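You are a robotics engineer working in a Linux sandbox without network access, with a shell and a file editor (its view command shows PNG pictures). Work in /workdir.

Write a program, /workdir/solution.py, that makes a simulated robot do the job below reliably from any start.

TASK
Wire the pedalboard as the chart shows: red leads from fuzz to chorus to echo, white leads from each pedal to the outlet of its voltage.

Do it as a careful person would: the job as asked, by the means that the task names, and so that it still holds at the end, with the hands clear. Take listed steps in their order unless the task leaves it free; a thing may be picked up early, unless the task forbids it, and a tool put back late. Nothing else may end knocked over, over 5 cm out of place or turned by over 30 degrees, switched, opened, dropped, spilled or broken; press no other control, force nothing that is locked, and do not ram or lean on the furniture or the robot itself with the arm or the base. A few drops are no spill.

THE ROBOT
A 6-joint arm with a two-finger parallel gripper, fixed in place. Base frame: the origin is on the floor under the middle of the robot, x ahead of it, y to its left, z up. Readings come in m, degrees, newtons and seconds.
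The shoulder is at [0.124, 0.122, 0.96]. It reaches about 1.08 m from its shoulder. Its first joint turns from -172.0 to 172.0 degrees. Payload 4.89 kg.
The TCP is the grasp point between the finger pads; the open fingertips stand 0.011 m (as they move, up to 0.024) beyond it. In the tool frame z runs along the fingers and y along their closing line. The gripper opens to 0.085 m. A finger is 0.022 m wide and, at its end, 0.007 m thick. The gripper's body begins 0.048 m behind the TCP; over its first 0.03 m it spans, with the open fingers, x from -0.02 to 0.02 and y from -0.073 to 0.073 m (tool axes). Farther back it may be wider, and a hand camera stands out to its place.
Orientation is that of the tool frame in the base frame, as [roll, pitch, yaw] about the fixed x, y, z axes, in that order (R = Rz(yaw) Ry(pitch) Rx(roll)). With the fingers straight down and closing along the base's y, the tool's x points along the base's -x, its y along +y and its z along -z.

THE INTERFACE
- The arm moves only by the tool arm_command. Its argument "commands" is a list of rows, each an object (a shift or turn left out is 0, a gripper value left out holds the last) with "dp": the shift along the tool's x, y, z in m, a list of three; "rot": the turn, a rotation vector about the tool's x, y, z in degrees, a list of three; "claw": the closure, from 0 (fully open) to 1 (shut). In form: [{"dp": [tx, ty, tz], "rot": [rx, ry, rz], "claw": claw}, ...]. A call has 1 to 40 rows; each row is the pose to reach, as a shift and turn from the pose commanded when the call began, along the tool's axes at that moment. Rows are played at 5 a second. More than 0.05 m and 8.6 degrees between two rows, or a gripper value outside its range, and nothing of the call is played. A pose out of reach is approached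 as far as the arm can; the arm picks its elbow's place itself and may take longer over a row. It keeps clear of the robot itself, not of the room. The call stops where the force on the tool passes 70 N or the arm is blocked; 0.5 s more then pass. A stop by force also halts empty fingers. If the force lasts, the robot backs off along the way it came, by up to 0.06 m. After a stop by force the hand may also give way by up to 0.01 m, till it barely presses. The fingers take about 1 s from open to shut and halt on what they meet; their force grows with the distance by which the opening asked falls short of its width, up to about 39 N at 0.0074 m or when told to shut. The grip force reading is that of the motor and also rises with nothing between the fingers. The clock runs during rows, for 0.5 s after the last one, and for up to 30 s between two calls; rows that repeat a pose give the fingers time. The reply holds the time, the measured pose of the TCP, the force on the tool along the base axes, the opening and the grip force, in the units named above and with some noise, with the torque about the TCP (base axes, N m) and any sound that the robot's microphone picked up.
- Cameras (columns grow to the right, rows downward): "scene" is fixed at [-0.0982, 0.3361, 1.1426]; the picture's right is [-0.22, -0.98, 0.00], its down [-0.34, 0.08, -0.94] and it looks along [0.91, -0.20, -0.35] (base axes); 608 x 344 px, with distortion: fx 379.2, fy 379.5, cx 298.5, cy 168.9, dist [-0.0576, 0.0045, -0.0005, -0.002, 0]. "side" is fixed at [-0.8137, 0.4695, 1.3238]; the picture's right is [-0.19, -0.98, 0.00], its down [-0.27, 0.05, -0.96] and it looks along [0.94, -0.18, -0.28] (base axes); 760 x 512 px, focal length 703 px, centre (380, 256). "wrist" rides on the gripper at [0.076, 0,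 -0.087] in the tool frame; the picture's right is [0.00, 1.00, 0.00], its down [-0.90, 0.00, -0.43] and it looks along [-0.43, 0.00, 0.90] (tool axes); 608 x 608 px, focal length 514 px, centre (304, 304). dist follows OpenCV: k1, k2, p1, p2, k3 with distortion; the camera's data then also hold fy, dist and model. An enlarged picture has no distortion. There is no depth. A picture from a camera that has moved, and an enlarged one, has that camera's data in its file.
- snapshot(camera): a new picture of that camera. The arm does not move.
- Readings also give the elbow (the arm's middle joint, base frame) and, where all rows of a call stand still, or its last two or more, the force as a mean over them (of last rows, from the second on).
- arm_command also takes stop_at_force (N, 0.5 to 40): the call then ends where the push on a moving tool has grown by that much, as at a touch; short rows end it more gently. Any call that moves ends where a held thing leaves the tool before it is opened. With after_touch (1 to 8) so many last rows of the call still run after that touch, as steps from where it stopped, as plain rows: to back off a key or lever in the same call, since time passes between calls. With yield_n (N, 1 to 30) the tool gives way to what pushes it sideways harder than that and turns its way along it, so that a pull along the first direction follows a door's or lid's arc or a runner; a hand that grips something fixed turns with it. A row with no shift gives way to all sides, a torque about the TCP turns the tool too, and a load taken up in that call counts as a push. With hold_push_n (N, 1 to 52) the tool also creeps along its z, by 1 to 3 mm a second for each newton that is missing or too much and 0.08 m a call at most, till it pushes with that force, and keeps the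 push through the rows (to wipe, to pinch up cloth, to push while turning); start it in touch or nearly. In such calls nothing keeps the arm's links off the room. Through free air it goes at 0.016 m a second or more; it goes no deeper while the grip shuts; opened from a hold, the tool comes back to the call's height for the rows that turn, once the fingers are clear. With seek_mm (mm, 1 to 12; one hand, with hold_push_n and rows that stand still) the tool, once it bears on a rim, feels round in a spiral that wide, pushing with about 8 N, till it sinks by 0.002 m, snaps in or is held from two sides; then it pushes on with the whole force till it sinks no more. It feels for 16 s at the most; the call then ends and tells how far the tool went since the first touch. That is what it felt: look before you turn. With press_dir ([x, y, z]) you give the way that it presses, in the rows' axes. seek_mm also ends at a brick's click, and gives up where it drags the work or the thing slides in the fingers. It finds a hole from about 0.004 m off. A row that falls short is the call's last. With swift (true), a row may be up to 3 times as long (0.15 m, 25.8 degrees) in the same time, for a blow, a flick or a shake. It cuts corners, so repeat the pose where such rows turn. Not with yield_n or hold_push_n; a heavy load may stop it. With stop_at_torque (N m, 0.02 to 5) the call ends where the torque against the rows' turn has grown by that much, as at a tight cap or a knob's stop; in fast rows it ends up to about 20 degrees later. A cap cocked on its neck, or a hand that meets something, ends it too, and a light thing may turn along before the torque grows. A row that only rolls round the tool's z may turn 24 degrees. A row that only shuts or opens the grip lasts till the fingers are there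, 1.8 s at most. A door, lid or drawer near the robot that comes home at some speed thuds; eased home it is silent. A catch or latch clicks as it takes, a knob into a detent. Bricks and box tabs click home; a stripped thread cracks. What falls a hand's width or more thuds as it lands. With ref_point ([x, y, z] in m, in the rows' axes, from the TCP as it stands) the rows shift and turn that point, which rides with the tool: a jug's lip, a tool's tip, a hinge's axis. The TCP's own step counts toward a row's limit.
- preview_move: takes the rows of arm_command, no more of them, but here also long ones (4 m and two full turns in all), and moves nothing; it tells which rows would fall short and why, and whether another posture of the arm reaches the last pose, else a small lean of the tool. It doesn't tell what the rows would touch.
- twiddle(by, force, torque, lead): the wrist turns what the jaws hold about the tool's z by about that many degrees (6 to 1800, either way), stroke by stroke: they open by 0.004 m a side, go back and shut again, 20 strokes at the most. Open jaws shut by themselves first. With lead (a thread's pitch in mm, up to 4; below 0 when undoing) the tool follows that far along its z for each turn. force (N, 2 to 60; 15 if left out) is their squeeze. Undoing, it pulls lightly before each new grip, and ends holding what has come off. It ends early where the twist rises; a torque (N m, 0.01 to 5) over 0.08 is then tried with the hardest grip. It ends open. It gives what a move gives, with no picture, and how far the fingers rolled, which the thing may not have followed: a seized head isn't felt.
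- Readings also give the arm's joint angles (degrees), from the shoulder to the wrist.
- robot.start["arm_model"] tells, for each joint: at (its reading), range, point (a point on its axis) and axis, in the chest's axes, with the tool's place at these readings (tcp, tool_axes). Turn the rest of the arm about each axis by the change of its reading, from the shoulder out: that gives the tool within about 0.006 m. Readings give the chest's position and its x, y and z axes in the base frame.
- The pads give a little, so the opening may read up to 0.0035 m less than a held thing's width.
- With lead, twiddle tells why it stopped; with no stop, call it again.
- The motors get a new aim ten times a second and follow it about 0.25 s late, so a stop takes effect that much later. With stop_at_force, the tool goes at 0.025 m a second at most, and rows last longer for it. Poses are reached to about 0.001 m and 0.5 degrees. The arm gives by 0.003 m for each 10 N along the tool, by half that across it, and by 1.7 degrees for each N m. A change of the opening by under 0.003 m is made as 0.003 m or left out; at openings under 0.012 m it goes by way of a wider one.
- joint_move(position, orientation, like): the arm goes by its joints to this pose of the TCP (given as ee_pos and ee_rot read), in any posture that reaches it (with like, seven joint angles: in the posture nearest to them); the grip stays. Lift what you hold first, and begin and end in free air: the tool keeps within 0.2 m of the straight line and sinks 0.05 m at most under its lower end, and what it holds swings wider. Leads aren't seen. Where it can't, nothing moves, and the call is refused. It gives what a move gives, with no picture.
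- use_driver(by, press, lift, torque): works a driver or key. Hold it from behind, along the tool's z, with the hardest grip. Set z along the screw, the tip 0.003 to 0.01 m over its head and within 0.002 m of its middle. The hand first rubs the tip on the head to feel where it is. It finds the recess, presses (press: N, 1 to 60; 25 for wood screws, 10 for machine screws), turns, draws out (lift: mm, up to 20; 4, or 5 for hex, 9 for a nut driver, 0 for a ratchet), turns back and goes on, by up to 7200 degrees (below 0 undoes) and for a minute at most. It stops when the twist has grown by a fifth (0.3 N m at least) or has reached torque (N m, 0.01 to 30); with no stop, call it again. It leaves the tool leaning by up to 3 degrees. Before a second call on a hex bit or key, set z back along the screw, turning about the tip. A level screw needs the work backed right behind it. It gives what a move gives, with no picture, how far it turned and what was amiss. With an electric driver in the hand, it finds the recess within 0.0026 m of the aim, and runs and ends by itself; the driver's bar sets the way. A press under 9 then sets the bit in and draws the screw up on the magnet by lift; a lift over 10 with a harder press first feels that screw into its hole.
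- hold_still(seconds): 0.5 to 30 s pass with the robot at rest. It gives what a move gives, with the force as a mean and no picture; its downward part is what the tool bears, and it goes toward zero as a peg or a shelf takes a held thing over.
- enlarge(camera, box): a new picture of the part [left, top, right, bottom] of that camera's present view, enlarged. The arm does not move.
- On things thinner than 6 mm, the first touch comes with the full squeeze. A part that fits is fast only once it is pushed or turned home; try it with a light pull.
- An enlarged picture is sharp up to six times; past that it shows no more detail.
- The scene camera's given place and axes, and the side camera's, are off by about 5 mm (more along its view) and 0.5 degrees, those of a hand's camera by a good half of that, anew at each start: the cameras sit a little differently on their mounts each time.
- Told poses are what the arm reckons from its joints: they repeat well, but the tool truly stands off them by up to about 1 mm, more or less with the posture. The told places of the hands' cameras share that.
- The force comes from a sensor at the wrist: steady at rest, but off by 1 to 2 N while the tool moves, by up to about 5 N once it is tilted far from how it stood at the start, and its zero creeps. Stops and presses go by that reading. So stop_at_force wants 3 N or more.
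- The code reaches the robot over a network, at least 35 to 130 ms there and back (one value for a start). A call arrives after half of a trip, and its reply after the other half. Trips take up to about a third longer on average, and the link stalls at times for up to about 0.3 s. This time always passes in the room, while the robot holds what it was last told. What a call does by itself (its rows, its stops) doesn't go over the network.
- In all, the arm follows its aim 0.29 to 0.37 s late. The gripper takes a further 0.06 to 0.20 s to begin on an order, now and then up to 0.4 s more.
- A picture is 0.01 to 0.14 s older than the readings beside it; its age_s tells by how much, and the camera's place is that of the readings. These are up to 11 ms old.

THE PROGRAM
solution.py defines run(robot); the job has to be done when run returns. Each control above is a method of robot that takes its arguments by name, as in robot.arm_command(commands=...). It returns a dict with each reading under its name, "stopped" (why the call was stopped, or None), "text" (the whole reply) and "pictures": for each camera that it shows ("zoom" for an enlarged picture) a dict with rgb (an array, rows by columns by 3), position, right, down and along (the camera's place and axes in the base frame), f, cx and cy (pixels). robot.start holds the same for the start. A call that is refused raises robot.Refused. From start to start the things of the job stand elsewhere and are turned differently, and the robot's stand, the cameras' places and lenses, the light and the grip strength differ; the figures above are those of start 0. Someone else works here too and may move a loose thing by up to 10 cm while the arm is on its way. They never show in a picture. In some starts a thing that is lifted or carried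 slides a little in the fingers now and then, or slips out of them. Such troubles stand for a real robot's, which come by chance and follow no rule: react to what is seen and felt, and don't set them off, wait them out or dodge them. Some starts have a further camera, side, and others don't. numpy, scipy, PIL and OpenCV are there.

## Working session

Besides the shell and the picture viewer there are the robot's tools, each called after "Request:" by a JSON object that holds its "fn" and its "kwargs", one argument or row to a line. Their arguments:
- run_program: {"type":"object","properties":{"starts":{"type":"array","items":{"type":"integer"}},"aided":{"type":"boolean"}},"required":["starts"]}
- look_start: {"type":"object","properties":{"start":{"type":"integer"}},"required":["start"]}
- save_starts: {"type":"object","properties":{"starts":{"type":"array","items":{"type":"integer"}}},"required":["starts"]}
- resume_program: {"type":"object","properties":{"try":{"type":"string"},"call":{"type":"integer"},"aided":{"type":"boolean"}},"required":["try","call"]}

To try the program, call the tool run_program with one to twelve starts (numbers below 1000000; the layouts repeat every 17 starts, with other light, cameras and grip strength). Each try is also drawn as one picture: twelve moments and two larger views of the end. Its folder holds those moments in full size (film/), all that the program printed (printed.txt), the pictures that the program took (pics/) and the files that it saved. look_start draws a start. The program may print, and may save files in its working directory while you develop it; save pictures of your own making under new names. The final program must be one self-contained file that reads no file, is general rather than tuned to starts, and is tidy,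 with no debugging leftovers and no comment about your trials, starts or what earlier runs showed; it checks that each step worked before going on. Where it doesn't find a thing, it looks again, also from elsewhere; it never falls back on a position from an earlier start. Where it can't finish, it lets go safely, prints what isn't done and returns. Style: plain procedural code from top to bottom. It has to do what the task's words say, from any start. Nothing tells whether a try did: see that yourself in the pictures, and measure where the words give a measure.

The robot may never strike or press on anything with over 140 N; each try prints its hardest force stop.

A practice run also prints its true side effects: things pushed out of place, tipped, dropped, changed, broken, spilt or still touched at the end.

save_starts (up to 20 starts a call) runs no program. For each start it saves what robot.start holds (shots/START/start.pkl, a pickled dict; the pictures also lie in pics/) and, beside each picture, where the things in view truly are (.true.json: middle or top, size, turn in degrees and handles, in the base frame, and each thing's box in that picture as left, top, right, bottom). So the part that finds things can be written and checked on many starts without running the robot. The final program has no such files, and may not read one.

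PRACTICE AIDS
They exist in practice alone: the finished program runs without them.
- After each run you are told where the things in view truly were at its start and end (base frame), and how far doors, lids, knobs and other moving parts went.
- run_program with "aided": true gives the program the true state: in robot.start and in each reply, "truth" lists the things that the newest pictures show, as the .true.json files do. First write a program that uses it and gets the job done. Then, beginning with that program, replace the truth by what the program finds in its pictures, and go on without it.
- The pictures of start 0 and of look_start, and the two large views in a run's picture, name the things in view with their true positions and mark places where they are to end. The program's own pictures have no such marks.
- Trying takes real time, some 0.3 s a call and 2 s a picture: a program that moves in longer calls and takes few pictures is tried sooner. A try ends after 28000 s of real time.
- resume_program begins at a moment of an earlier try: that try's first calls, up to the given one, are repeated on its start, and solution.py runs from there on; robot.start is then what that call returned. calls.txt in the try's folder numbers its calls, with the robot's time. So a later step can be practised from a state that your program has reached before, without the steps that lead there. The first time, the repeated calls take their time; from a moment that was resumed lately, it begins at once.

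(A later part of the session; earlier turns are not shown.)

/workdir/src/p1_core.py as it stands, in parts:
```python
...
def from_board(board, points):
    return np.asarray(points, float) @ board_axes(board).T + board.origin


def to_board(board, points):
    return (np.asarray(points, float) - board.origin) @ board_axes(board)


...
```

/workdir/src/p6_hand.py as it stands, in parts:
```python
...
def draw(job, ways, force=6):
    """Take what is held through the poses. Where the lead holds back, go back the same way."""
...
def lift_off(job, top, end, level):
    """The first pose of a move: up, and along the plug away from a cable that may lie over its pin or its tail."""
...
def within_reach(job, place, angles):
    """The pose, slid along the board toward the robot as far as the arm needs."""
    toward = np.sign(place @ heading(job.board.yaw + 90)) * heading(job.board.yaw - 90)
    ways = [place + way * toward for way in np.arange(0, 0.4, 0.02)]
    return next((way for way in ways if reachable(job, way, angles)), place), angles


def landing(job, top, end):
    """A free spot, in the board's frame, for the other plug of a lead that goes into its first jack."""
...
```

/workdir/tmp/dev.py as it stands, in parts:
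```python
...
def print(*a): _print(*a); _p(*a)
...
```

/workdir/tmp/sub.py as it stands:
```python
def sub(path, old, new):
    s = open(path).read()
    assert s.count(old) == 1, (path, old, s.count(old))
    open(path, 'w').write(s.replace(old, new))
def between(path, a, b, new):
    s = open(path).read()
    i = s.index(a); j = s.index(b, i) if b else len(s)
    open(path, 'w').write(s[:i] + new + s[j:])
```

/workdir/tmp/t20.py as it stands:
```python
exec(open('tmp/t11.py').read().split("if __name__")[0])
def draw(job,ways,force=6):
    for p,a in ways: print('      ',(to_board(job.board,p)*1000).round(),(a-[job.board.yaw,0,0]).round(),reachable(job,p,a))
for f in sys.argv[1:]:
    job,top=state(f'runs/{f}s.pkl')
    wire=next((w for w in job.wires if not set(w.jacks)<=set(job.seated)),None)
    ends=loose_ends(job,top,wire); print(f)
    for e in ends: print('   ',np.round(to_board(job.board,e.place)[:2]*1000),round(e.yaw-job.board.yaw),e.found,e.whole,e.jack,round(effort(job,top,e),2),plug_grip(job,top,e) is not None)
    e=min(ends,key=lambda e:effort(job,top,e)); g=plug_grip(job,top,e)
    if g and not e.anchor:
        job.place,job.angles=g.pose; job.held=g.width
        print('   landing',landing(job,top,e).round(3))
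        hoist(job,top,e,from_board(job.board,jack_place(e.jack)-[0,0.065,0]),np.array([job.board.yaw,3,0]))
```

View /workdir/tmp/a.png

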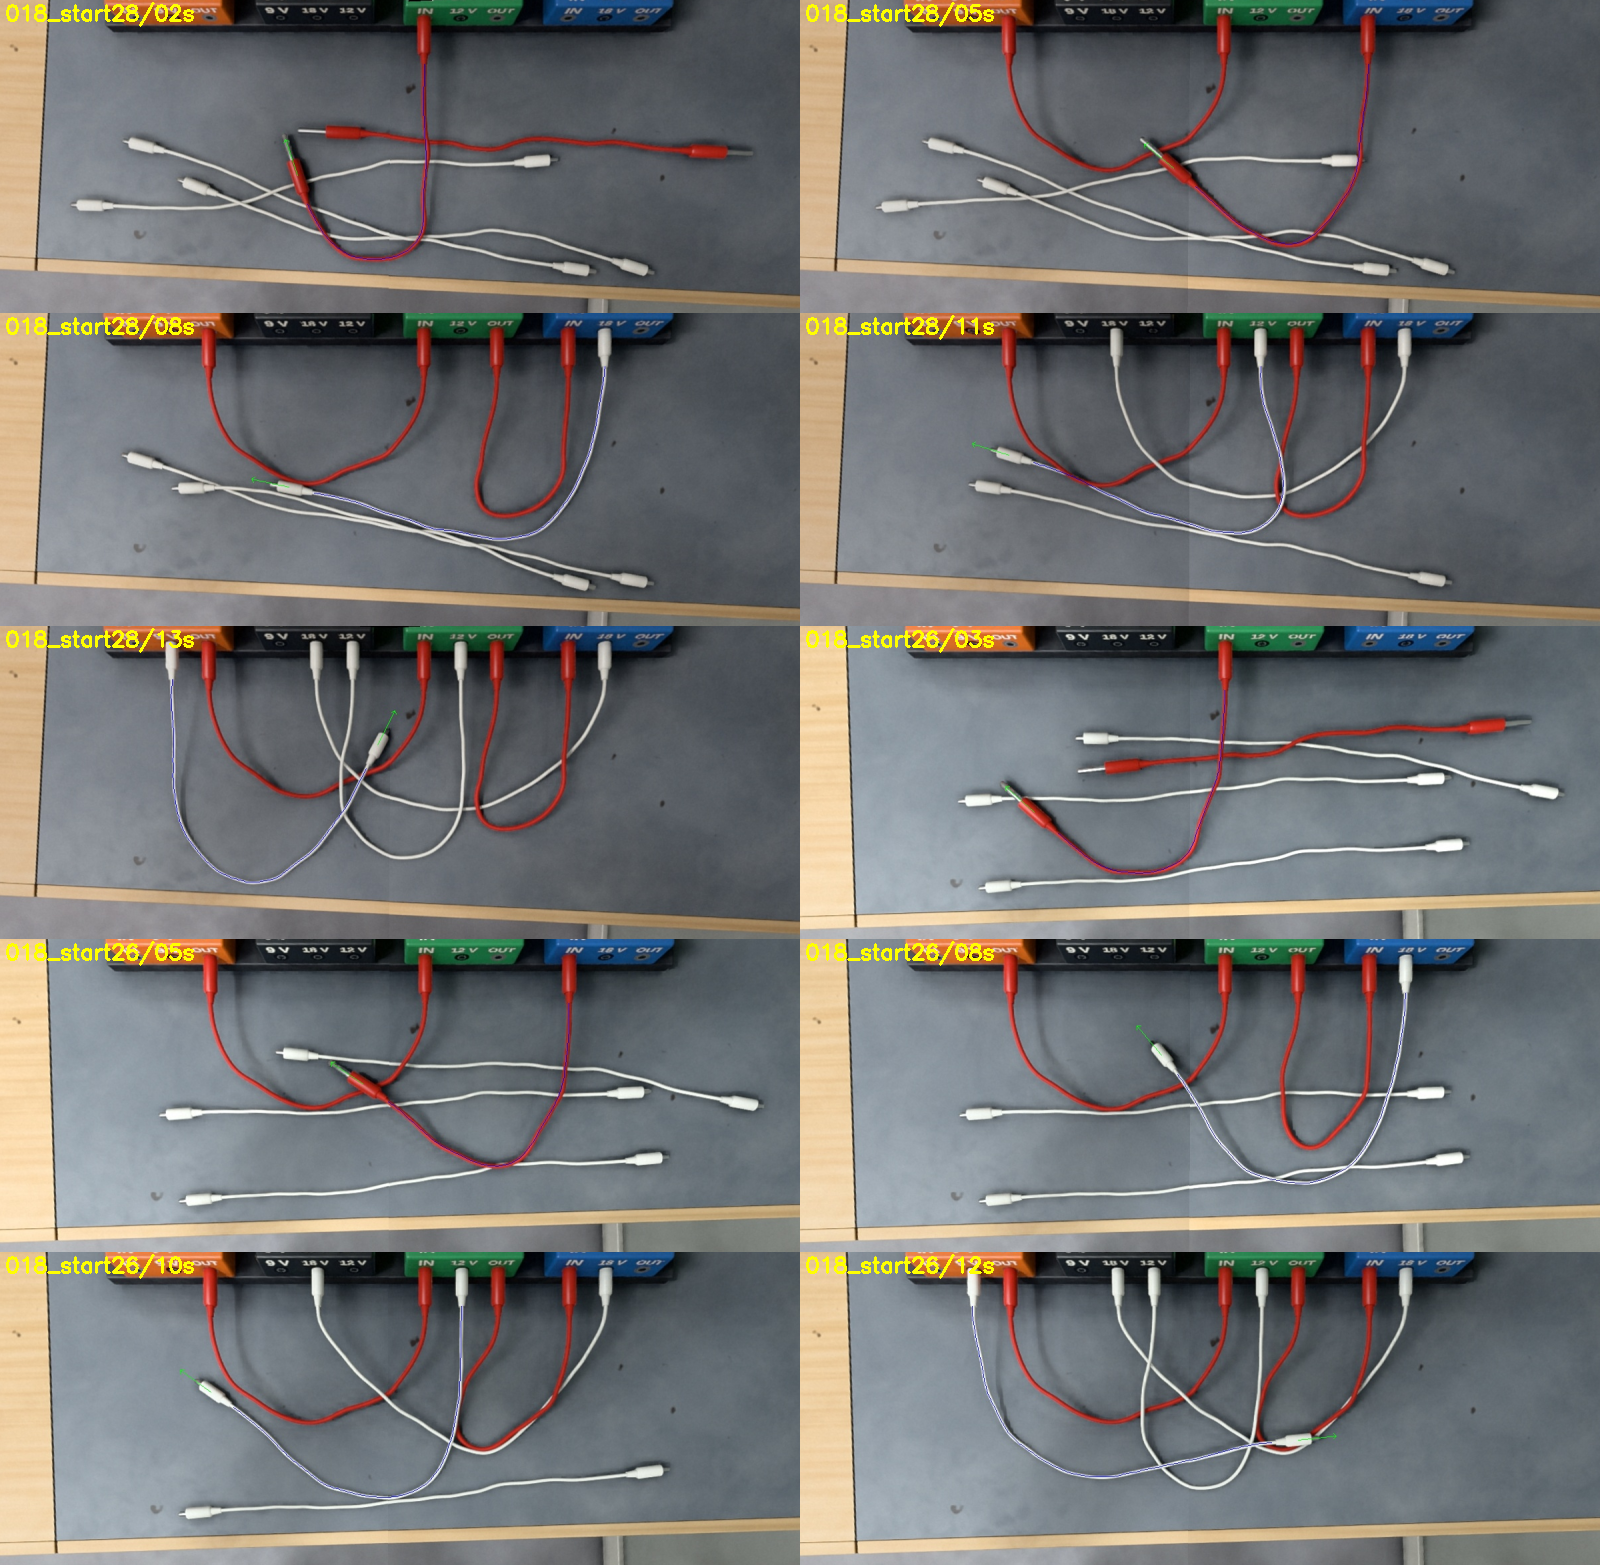

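```bash
cd /workdir && python3 - <<'E'
exec(open('tmp/sub.py').read())
h='src/p6_hand.py'
between(h,'    ways = [lift_off(job, top, end, board.origin[2] + level)]','def open_spots','''    ways = [lift_off(job, top, end, board.origin[2] + level)]
    start, spot, goal = to_board(board, ways[0][0]), landing(job, top, end), to_board(board, place)
    raised, trailing = np.array([job.angles[0], 20, 0]), np.array([board.yaw + 90 * end.side, 20 * (end.side < 0), 0])
    for share in np.arange(1, 7) / 6:
        way = [start[0], start[1] + share * (spot[1] - start[1]), level + share * (height - level)]
        ways.append(within_reach(job, from_board(board, way), job.angles + share * (raised - job.angles)))
    for share in np.arange(0, 9) / 8:
        way = np.r_[spot[:2] + [share ** 0.85, share ** 3] * (goal - spot)[:2], height + share * (level - height)]
        ways.append(within_reach(job, from_board(board, way), trailing + share ** 3 * (angles - trailing)))
    draw(job, ways)


''')
E
python3 tmp/t20.py 018_start28/12 018_start27/09; ./build.sh dev; grep -n -B3 -A12 'PLUG 34 -63' runs/018_start27/moves.txt | head -0; sed -n '/round 1 /,/round 2 /p' runs/018_start27/moves.txt | cut -c1-130 | head -30; grep -B9 'at -9.2' runs/018_start27/moves.txt | cut -c1-150;  grep -B9 'at -7.2' runs/018_start26/moves.txt | cut -c1-150
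```

```text
018_start28/12
    [ 253. -247.] -100 True True ('fuzz', 0) 0.71 True
    [-211. -150.] 81 True True ('fuzz', 0) 0.69 True
   landing [ 0.143 -0.09   0.   ]
       [-236. -146.   83.] [81.  3.  0.] True
       [-236. -137.  152.] [81.  6.  0.] True
       [-236. -127.  222.] [81.  9.  0.] True
       [-236. -118.  292.] [81. 12.  0.] True
       [-236. -109.  361.] [81. 14.  0.] True
       [-236.  -99.  431.] [81. 17.  0.] True
       [-236.  -90.  500.] [81. 20.  0.] True
       [ 83. -90. 500.] [90.  0.  0.] True
       [ 82. -90. 448.] [90.  0.  0.] True
       [ 33. -90. 396.] [89.  0.  0.] True
       [-12. -89. 344.] [85.  0.  0.] True
       [-55. -87. 292.] [79.  0.  0.] True
       [-96. -84. 239.] [68.  1.  0.] True
       [-136.  -79.  187.] [52.  1.  0.] True
       [-175.  -73.  135.] [30.  2.  0.] True
       [-213.  -65.   83.] [-0.  3.  0.] True
018_start27/09
    [-292.  -84.] 96 True True ('echo', 0) 0.38 True
    [ 169. -157.] -115 True True ('echo', 0) 0.97 False
    [-216. -126.] 85 True True ('echo', 0) 0.67 True
    [ 256. -159.] -96 True True ('echo', 0) 0.82 True
    [-368. -210.] 86 True True ('echo', 0) 0.77 True
    [ 103. -250.] -95 True True ('echo', 0) 0.78 True
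   landing [-0.078 -0.09   0.   ]
       [-315.  -86.   83.] [96. 11.  0.] True
       [-315.  -87.  152.] [96. 12.  0.] True
       [-315.  -87.  222.] [96. 14.  0.] True
       [-315.  -88.  292.] [96. 16.  0.] True
       [-315.  -89.  361.] [96. 17.  0.] True
       [-315.  -89.  431.] [96. 18.  0.] True
       [-315.  -90.  500.] [96. 20.  0.] True
       [-78. -90. 500.] [-90.  20.   0.] True
       [-28. -90. 448.] [-90.  20.   0.] True
       [ 12. -90. 396.] [-89.  20.   0.] True
       [ 48. -89. 344.] [-85.  19.   0.] True
       [ 83. -87. 292.] [-79.  18.   0.] True
       [117. -84. 239.] [-68.  16.   0.] True
       [150. -79. 187.] [-52.  13.   0.] True
       [182. -73. 135.] [-30.   9.   0.] True
       [213. -65.  83.] [0. 3. 0.] True
1365 solution.py
--- round 1 t=39.9
  ends [('fuzz', 1), ('chorus', -1)] [([-342, 27], 76, True, 100), ([31, -64], -104, True, 100), ([262, -61], -80, True, 157), ([-
  ends [('fuzz', 0), ('supply', -1)] [([101, -250], -95, True, 133), ([-371, -211], 86, True, 133), ([-287, -39], 75, True, 149), 
50.3 [-344.3   22.6  102.3] [122.6  -0.   -9.8] F[-1.3  0.2  0.9] w0.0275 [] 
53.9 [-342.8   23.8   35.7] [122.6  -0.   -9.8] F[-1.  -0.4  0. ] w0.0275 [] 
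55.8 [-343.    23.9   27.1] [122.6   0.2 -10.1] F[-0.6 -0.2  1.2] w0.0275 [] stopped in row 7: the force on the tool changed by as
56.7 [-343.1   23.8   27.9] [122.6   0.2 -10.2] F[-0.8 -0.2  0. ] w0.0275 [] 
58.5 [-343.2   23.9   28. ] [122.6  -0.   -9.8] F[-0.4 -0.6 -0.2] w0.0129 [] 
   bench -0.1 width 0.0129 40.0
60.3 [-342.8   23.9   31.4] [122.6  -0.   -9.7] F[ 0.1 -0.  -1.5] w0.0129 [] 
61.9 [-342.5   -0.7   32.3] [123.   -0.1 -10.4] F[ 1.6  3.6 -1.8] w0.0129 [] 
63.6 [-341.4  -25.1   33.3] [122.5  -0.2  -9.9] F[ 6.6  5.3 -1.6] w0.0129 [] 
66.2 [-346.3  -53.1   31. ] [122.3  -0.   -9.5] F[-0.5  0.5 -0.3] w0.0129 [] 
67.8 [-342.4  -76.5   31.9] [122.8   0.1  -9.6] F[-1.3  0.5  0.2] w0.0129 [] 
69.0 [-342.9  -76.5   27.8] [122.8  -0.   -9.6] F[-0.7 -0.3  0.1] w0.0129 [] stopped in row 1: the force on the tool changed by as
70.4 [-342.9  -76.4   27.8] [122.8  -0.   -9.6] F[-0.6 -0.1  0.2] w0.0245 [] 
73.1 [-342.8  -77.1   77.5] [122.8  -0.   -9.6] F[-0.4  0.2 -0.6] w0.0245 [] 
freed
74.4 [-342.8  -77.4  150.4] [122.8  -0.   -9.7] F[-1.1  0.   0. ] w0.0245 [] 
78.3 [ -37.  -106.5  475.4] [46.5  4.2  0.3] F[-0.9 -0.4 -0.3] w0.0853 [] 
81.7 [  71.2 -125.7  172.2] [46.4 28.  -0.1] F[-0.9 -0.   0.2] w0.0853 [] 
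  adjust 3 0.02 [-0.   0.5 -0.4 -0.3  0.   0. ] [0.8283 0.2231 0.74  ]
84.3 [234.6 -51.2 117.3] [68.6 29.9 -0.2] F[-1.4 -0.7  1.4] w0.0853 [] 
  adjust 6 0.03 [-0.   0.6 -0.8 -0.2  0.2  0.2] [0.8283 0.2231 0.74  ]
87.9 [ 59.8 -18.2 114. ] [16.4 15.1 -0.1] F[-1.   0.2  0.1] w0.0853 [] 
  adjust 9 0.12 [-0.8  1.6  0.9 -0.8  5.2  1. ] [0.8292 0.2254 0.74  ]
89.0 [ 60.8 -20.2 119.7] [16.4 15.1 -0.1] F[-1.   0.4 -0.9] w0.0853 [] 
91.9 [ 71.5 -50.  110. ] [46.6 31.8  0.2] F[-1.8  0.3  0.3] w0.0853 [] 
  adjust 12 0.09 [-0.8  1.6  1.  -0.7  5.3  1.1] [0.8291 0.2253 0.74  ]
93.1 [ 71.6 -50.  119.9] [46.6 31.8  0.2] F[-0.8 -0.6  0.1] w0.0853 [] 
190.0 [ -52.9 -115.6  333.2] [46.7 18.8  0. ] F[-1.3  0.3 -0.2] w0.0122 [] 
194.2 [  -5.3 -104.4  260.1] [46.5 13.7  0.3] F[-0.6 -0.5  0.2] w0.0122 [] 
198.6 [ 24.9 -86.  173.9] [46.7  8.5 -0.2] F[-1.3 -0.7  0.5] w0.0122 [] 
203.0 [ 34.9 -63.7  82.4] [46.4  3.3  0.1] F[-0.5 -0.3  0.1] w0.0122 [] 
205.1 [ 34.8 -58.4  60.6] [46.4  2.8 -0.1] F[-0.7 -0.7  0.4] w0.0122 [] 
208.9 [ 35.4 -30.8  59. ] [46.9  2.6  0.1] F[-0.3 -5.1 -2.3] w0.0122 [] 
211.7 [ 35.8 -26.4  59.4] [46.9  2.   0.4] F[-1.  -0.8  0.1] w0.0122 [] stopped in row 11: the force on the tool changed by as much as was ask
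     211.7 36 -26 59 w 0.0122 [] in row 11: the force on the tool changed b
212.6 [ 35.6 -26.6  59.3] [46.9  2.6  0.1] F[-0.9 -0.4 -2.7] w0.0122 [] 
    at -9.2 [ 0.6 -0.7] NO SNAP Fmax 6
105.6 [ -52.8 -102.6  332.9] [43.3 18.8  0. ] F[ 0.4  0.3 -0.2] w0.0123 [] 
109.8 [ -5.2 -98.2 260.2] [43.4 14.1  0. ] F[ 0.4 -0.4  0.2] w0.0123 [] 
114.2 [ 24.5 -84.1 174.6] [43.1  8.6  0. ] F[ 0.2 -0.3 -0.1] w0.0123 [] 
118.8 [ 34.8 -64.4  83. ] [43.2  3.1  0.1] F[ 0.3 -0.1  0.2] w0.0123 [] 
121.0 [ 35.2 -57.9  59.7] [43.3  2.5  0. ] F[ 0.4 -0.3  0. ] w0.0123 [] 
124.9 [ 35.3 -30.3  58.4] [43.2  2.5  0.2] F[ 0.4 -3.4 -4.2] w0.0123 [] 
127.9 [ 35.5 -24.   59. ] [43.3  2.   0.3] F[ 0.5 -0.5 -1.1] w0.0123 [] stopped in row 12: the force on the tool changed by as much as was ask
     127.9 35 -24 59 w 0.0123 [] in row 12: the force on the tool changed b
128.9 [ 35.5 -24.2  58.9] [43.3  2.5  0.1] F[ 0.8  0.7 -3.1] w0.0123 [] 
    at -7.2 [ 0.5 -1.2] NO SNAP Fmax 5
```

```bash
cd /workdir && cat > tmp/t21.py <<'E'
import re,sys,glob,numpy as np
num=r'\s*(-?[\d.]+)'
for f in sorted(sum([glob.glob(f'runs/{p}*/moves.txt') for p in sys.argv[1:]],[])):
    L=open(f).read().split('\n'); plug=None
    for i,l in enumerate(L):
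        if ' PLUG ' in l: plug=l; rows=[]
        if 'PRESS' in l: plug=None
        m=re.match(rf'([\d.]+) \[{num}{num}{num}\s*\] \[{num}{num}{num}\s*\] F\[{num}{num}{num}\s*\] w([\d.]+)',l)
        if m and plug: rows.append([float(x) for x in m.groups()])
        if l.startswith('   bench') and plug: felt=l.split()[1]
        if l.startswith('    at') and plug:
            R=np.array(rows); red=R[-1,10]>0.0118
            y0=R[-1,2]; k=max(j for j in range(len(R)) if R[j,2]<y0-(0.018 if red else 0.014)*1000 and R[j,3]<70) if any((R[:,2]<y0-14)&(R[:,3]<70)) else None
            if k is None or k+1>=len(R): continue
            if red: print(f[5:16],'R' if red else 'W','pitch %4.1f felt %s'%(R[k,5],felt),'dF',(R[k+1,7:10]-R[k,7:10]).round(1),'end',(R[-1,7:10]-R[k,7:10]).round(1),l[4:],'T' if 'tilt' in plug else '')
            plug=None
E
python3 tmp/t21.py 017 018
```

```text
017_start25 R pitch  3.1 felt 0.1 dF [-0.9 -5.3  1.4] end [-2.  -2.9 -0.5] at 0.0 [-0.3 -0.1] SNAP Fmax 14 
017_start25 R pitch  2.9 felt 0.4 dF [-2.6 -8.8  3.4] end [-2.2 -3.1  2.4] at 1.6 [-0.3  0.5] SNAP Fmax 17 
017_start25 R pitch  2.9 felt 0.4 dF [-2.4 -9.   0.4] end [-2.3 -4.3 -0.3] at 1.9 [-0.5  0.5] SNAP Fmax 17 
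017_start25 R pitch  3.1 felt 0.2 dF [0.5 0.7 0.3] end [0.5 0.6 0.1] at -9.8 [-0.   0.1] NO SNAP Fmax 2 T
017_start26 R pitch  2.9 felt -0.3 dF [ 0.5 -3.  -0.3] end [ 0.7 -4.5  0.2] at 1.6 [ 0.5 -0.1] SNAP Fmax 15 
017_start26 R pitch  2.9 felt -0.2 dF [ 0.8 -3.5 -2.2] end [ 0.4 -3.5 -2.1] at 1.4 [ 0.3 -0.4] SNAP Fmax 14 
017_start26 R pitch  3.1 felt -0.4 dF [ 0.2 -1.9 -0.6] end [ 0.  -0.7  1.3] at -20.2 [ 0.9 -5.9] NO SNAP Fmax 3 
017_start26 R pitch  3.0 felt -0.2 dF [ 0.8 -3.3 -0.2] end [ 0.9 -4.6  0.2] at 2.0 [0.5 0.2] SNAP Fmax 15 
017_start27 R pitch  2.9 felt 0.4 dF [-1.4 -4.5  2.1] end [-3.1 -5.2  3.4] at 0.4 [0.1 0.3] SNAP Fmax 14 
017_start27 R pitch  3.0 felt -0.0 dF [-1.9 -2.6  2.6] end [-1.5 -0.7  1. ] at -0.2 [-2.1 -0.3] NO SNAP Fmax 16 
017_start27 R pitch  3.0 felt 0.1 dF [ 0.4 -3.5 -2.4] end [ 0.6 -4.   0.3] at -0.1 [0.5 0.1] SNAP Fmax 15 
017_start27 R pitch  3.2 felt 0.3 dF [-0.2 -4.1  2.7] end [ 0.7 -4.4  1.8] at 0.4 [0.3 0.9] SNAP Fmax 14 
017_start28 R pitch  3.2 felt 0.1 dF [ 1.8 -3.9  1.1] end [ 1.6 -3.7  2.6] at 2.8 [0.5 0.3] SNAP Fmax 15 
017_start28 R pitch  2.8 felt 0.2 dF [ 1.1 -2.5  0.3] end [ 2.4 -2.7  3.3] at 1.1 [0.8 0.1] SNAP Fmax 13 
017_start28 R pitch  2.9 felt -0.1 dF [ 2.8 -2.7 -0.7] end [ 2.5 -3.3 -0.8] at 1.1 [0.7 0.3] SNAP Fmax 15 
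017_start36 R pitch  3.2 felt -0.2 dF [ 0.1 -3.2  1.1] end [-1.4 -4.7  1.2] at 2.1 [ 0.1 -0.2] SNAP Fmax 12 
017_start36 R pitch  3.0 felt -0.2 dF [ 0.4 -3.3  1. ] end [-1.  -5.4  0.8] at 1.2 [0.2 0.1] SNAP Fmax 13 
017_start36 R pitch  3.2 felt -0.2 dF [-1.8 -3.4  1. ] end [-1.5 -5.1  0.8] at 1.4 [0.2 0.1] SNAP Fmax 15 
017_start36 R pitch  3.2 felt -0.1 dF [-0.5 -3.  -2.3] end [-0.2 -0.4 -1.7] at -8.0 [ 0.1 -0.4] NO SNAP Fmax 4 
017_start40 R pitch  3.0 felt -0.6 dF [ 1.5 -3.   0.5] end [ 2.4 -4.1  0.1] at 1.7 [ 0.3 -0.2] SNAP Fmax 13 
017_start40 R pitch  3.1 felt -0.6 dF [ 2.2 -2.8 -2.3] end [ 2.3 -2.5 -2.7] at 1.1 [ 0.5 -0.8] SNAP Fmax 16 
017_start40 R pitch  3.3 felt -0.7 dF [ 1.1 -3.6  0.1] end [ 1.3 -2.9 -0.6] at 1.3 [ 0.3 -0.3] SNAP Fmax 15 
017_start40 R pitch  3.2 felt -0.7 dF [ 0.  -3.9  0. ] end [-0.1 -3.5 -0.8] at 1.9 [ 0.5 -0.7] SNAP Fmax 15 
018_start26 R pitch  2.5 felt -0.3 dF [ 0.  -3.1 -4.2] end [ 0.4  1.  -3.1] at -7.2 [ 0.5 -1.2] NO SNAP Fmax 5 
018_start26 R pitch  3.1 felt -0.6 dF [ 0.4 -4.  -0.6] end [ 0.2 -3.8 -1. ] at 2.2 [ 0.6 -1. ] SNAP Fmax 14 
018_start26 R pitch  3.0 felt -0.3 dF [ 1.7 -3.5 -3.2] end [ 0.9 -3.8 -2.8] at 1.9 [ 0.5 -0.2] SNAP Fmax 12 
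018_start26 R pitch  3.2 felt -0.4 dF [ 0.  -3.4 -2.8] end [ 0.5 -4.1 -2.9] at 2.4 [ 0.4 -1. ] SNAP Fmax 14 
018_start27 R pitch  2.8 felt 0.1 dF [ 0.4 -4.4 -2.7] end [-0.2  0.3 -3.1] at -9.2 [ 0.6 -0.7] NO SNAP Fmax 6 
018_start27 R pitch  2.9 felt -0.0 dF [ 0.  -3.9  0.1] end [-0.1 -4.8  0.5] at 1.4 [ 0.2 -0.1] SNAP Fmax 15 
018_start27 R pitch  2.8 felt 0.2 dF [ 0.7 -3.  -2.8] end [-0.4 -3.7 -1.1] at 1.6 [0.2 0.1] SNAP Fmax 14 
018_start27 R pitch  3.0 felt -0.2 dF [ 0.9  2.7 -1.4] end [ 0.9 -2.7  0.5] at 1.6 [-0.1 -0.7] SNAP Fmax 16 
018_start28 R pitch  2.8 felt 0.3 dF [ 0.5 -3.2 -0.1] end [ 0.2 -1.  -0.8] at 2.5 [1.1 0.3] SNAP Fmax 14 
018_start28 R pitch  3.0 felt 0.3 dF [ 1.6  3.4 -1.4] end [ 0.  -3.4  2.2] at 1.7 [ 0.8 -0. ] SNAP Fmax 13 T
018_start28 R pitch  2.8 felt 0.3 dF [ 3.1 -3.1 -0.3] end [ 3.6 -6.4  0.3] at 1.3 [0.9 0.4] SNAP Fmax 13 
018_start28 R pitch  3.0 felt 0.2 dF [ 1.8 -8.   1.9] end [ 4.1 -2.3  0.9] at 2.2 [0.8 0.8] SNAP Fmax 12 T
```

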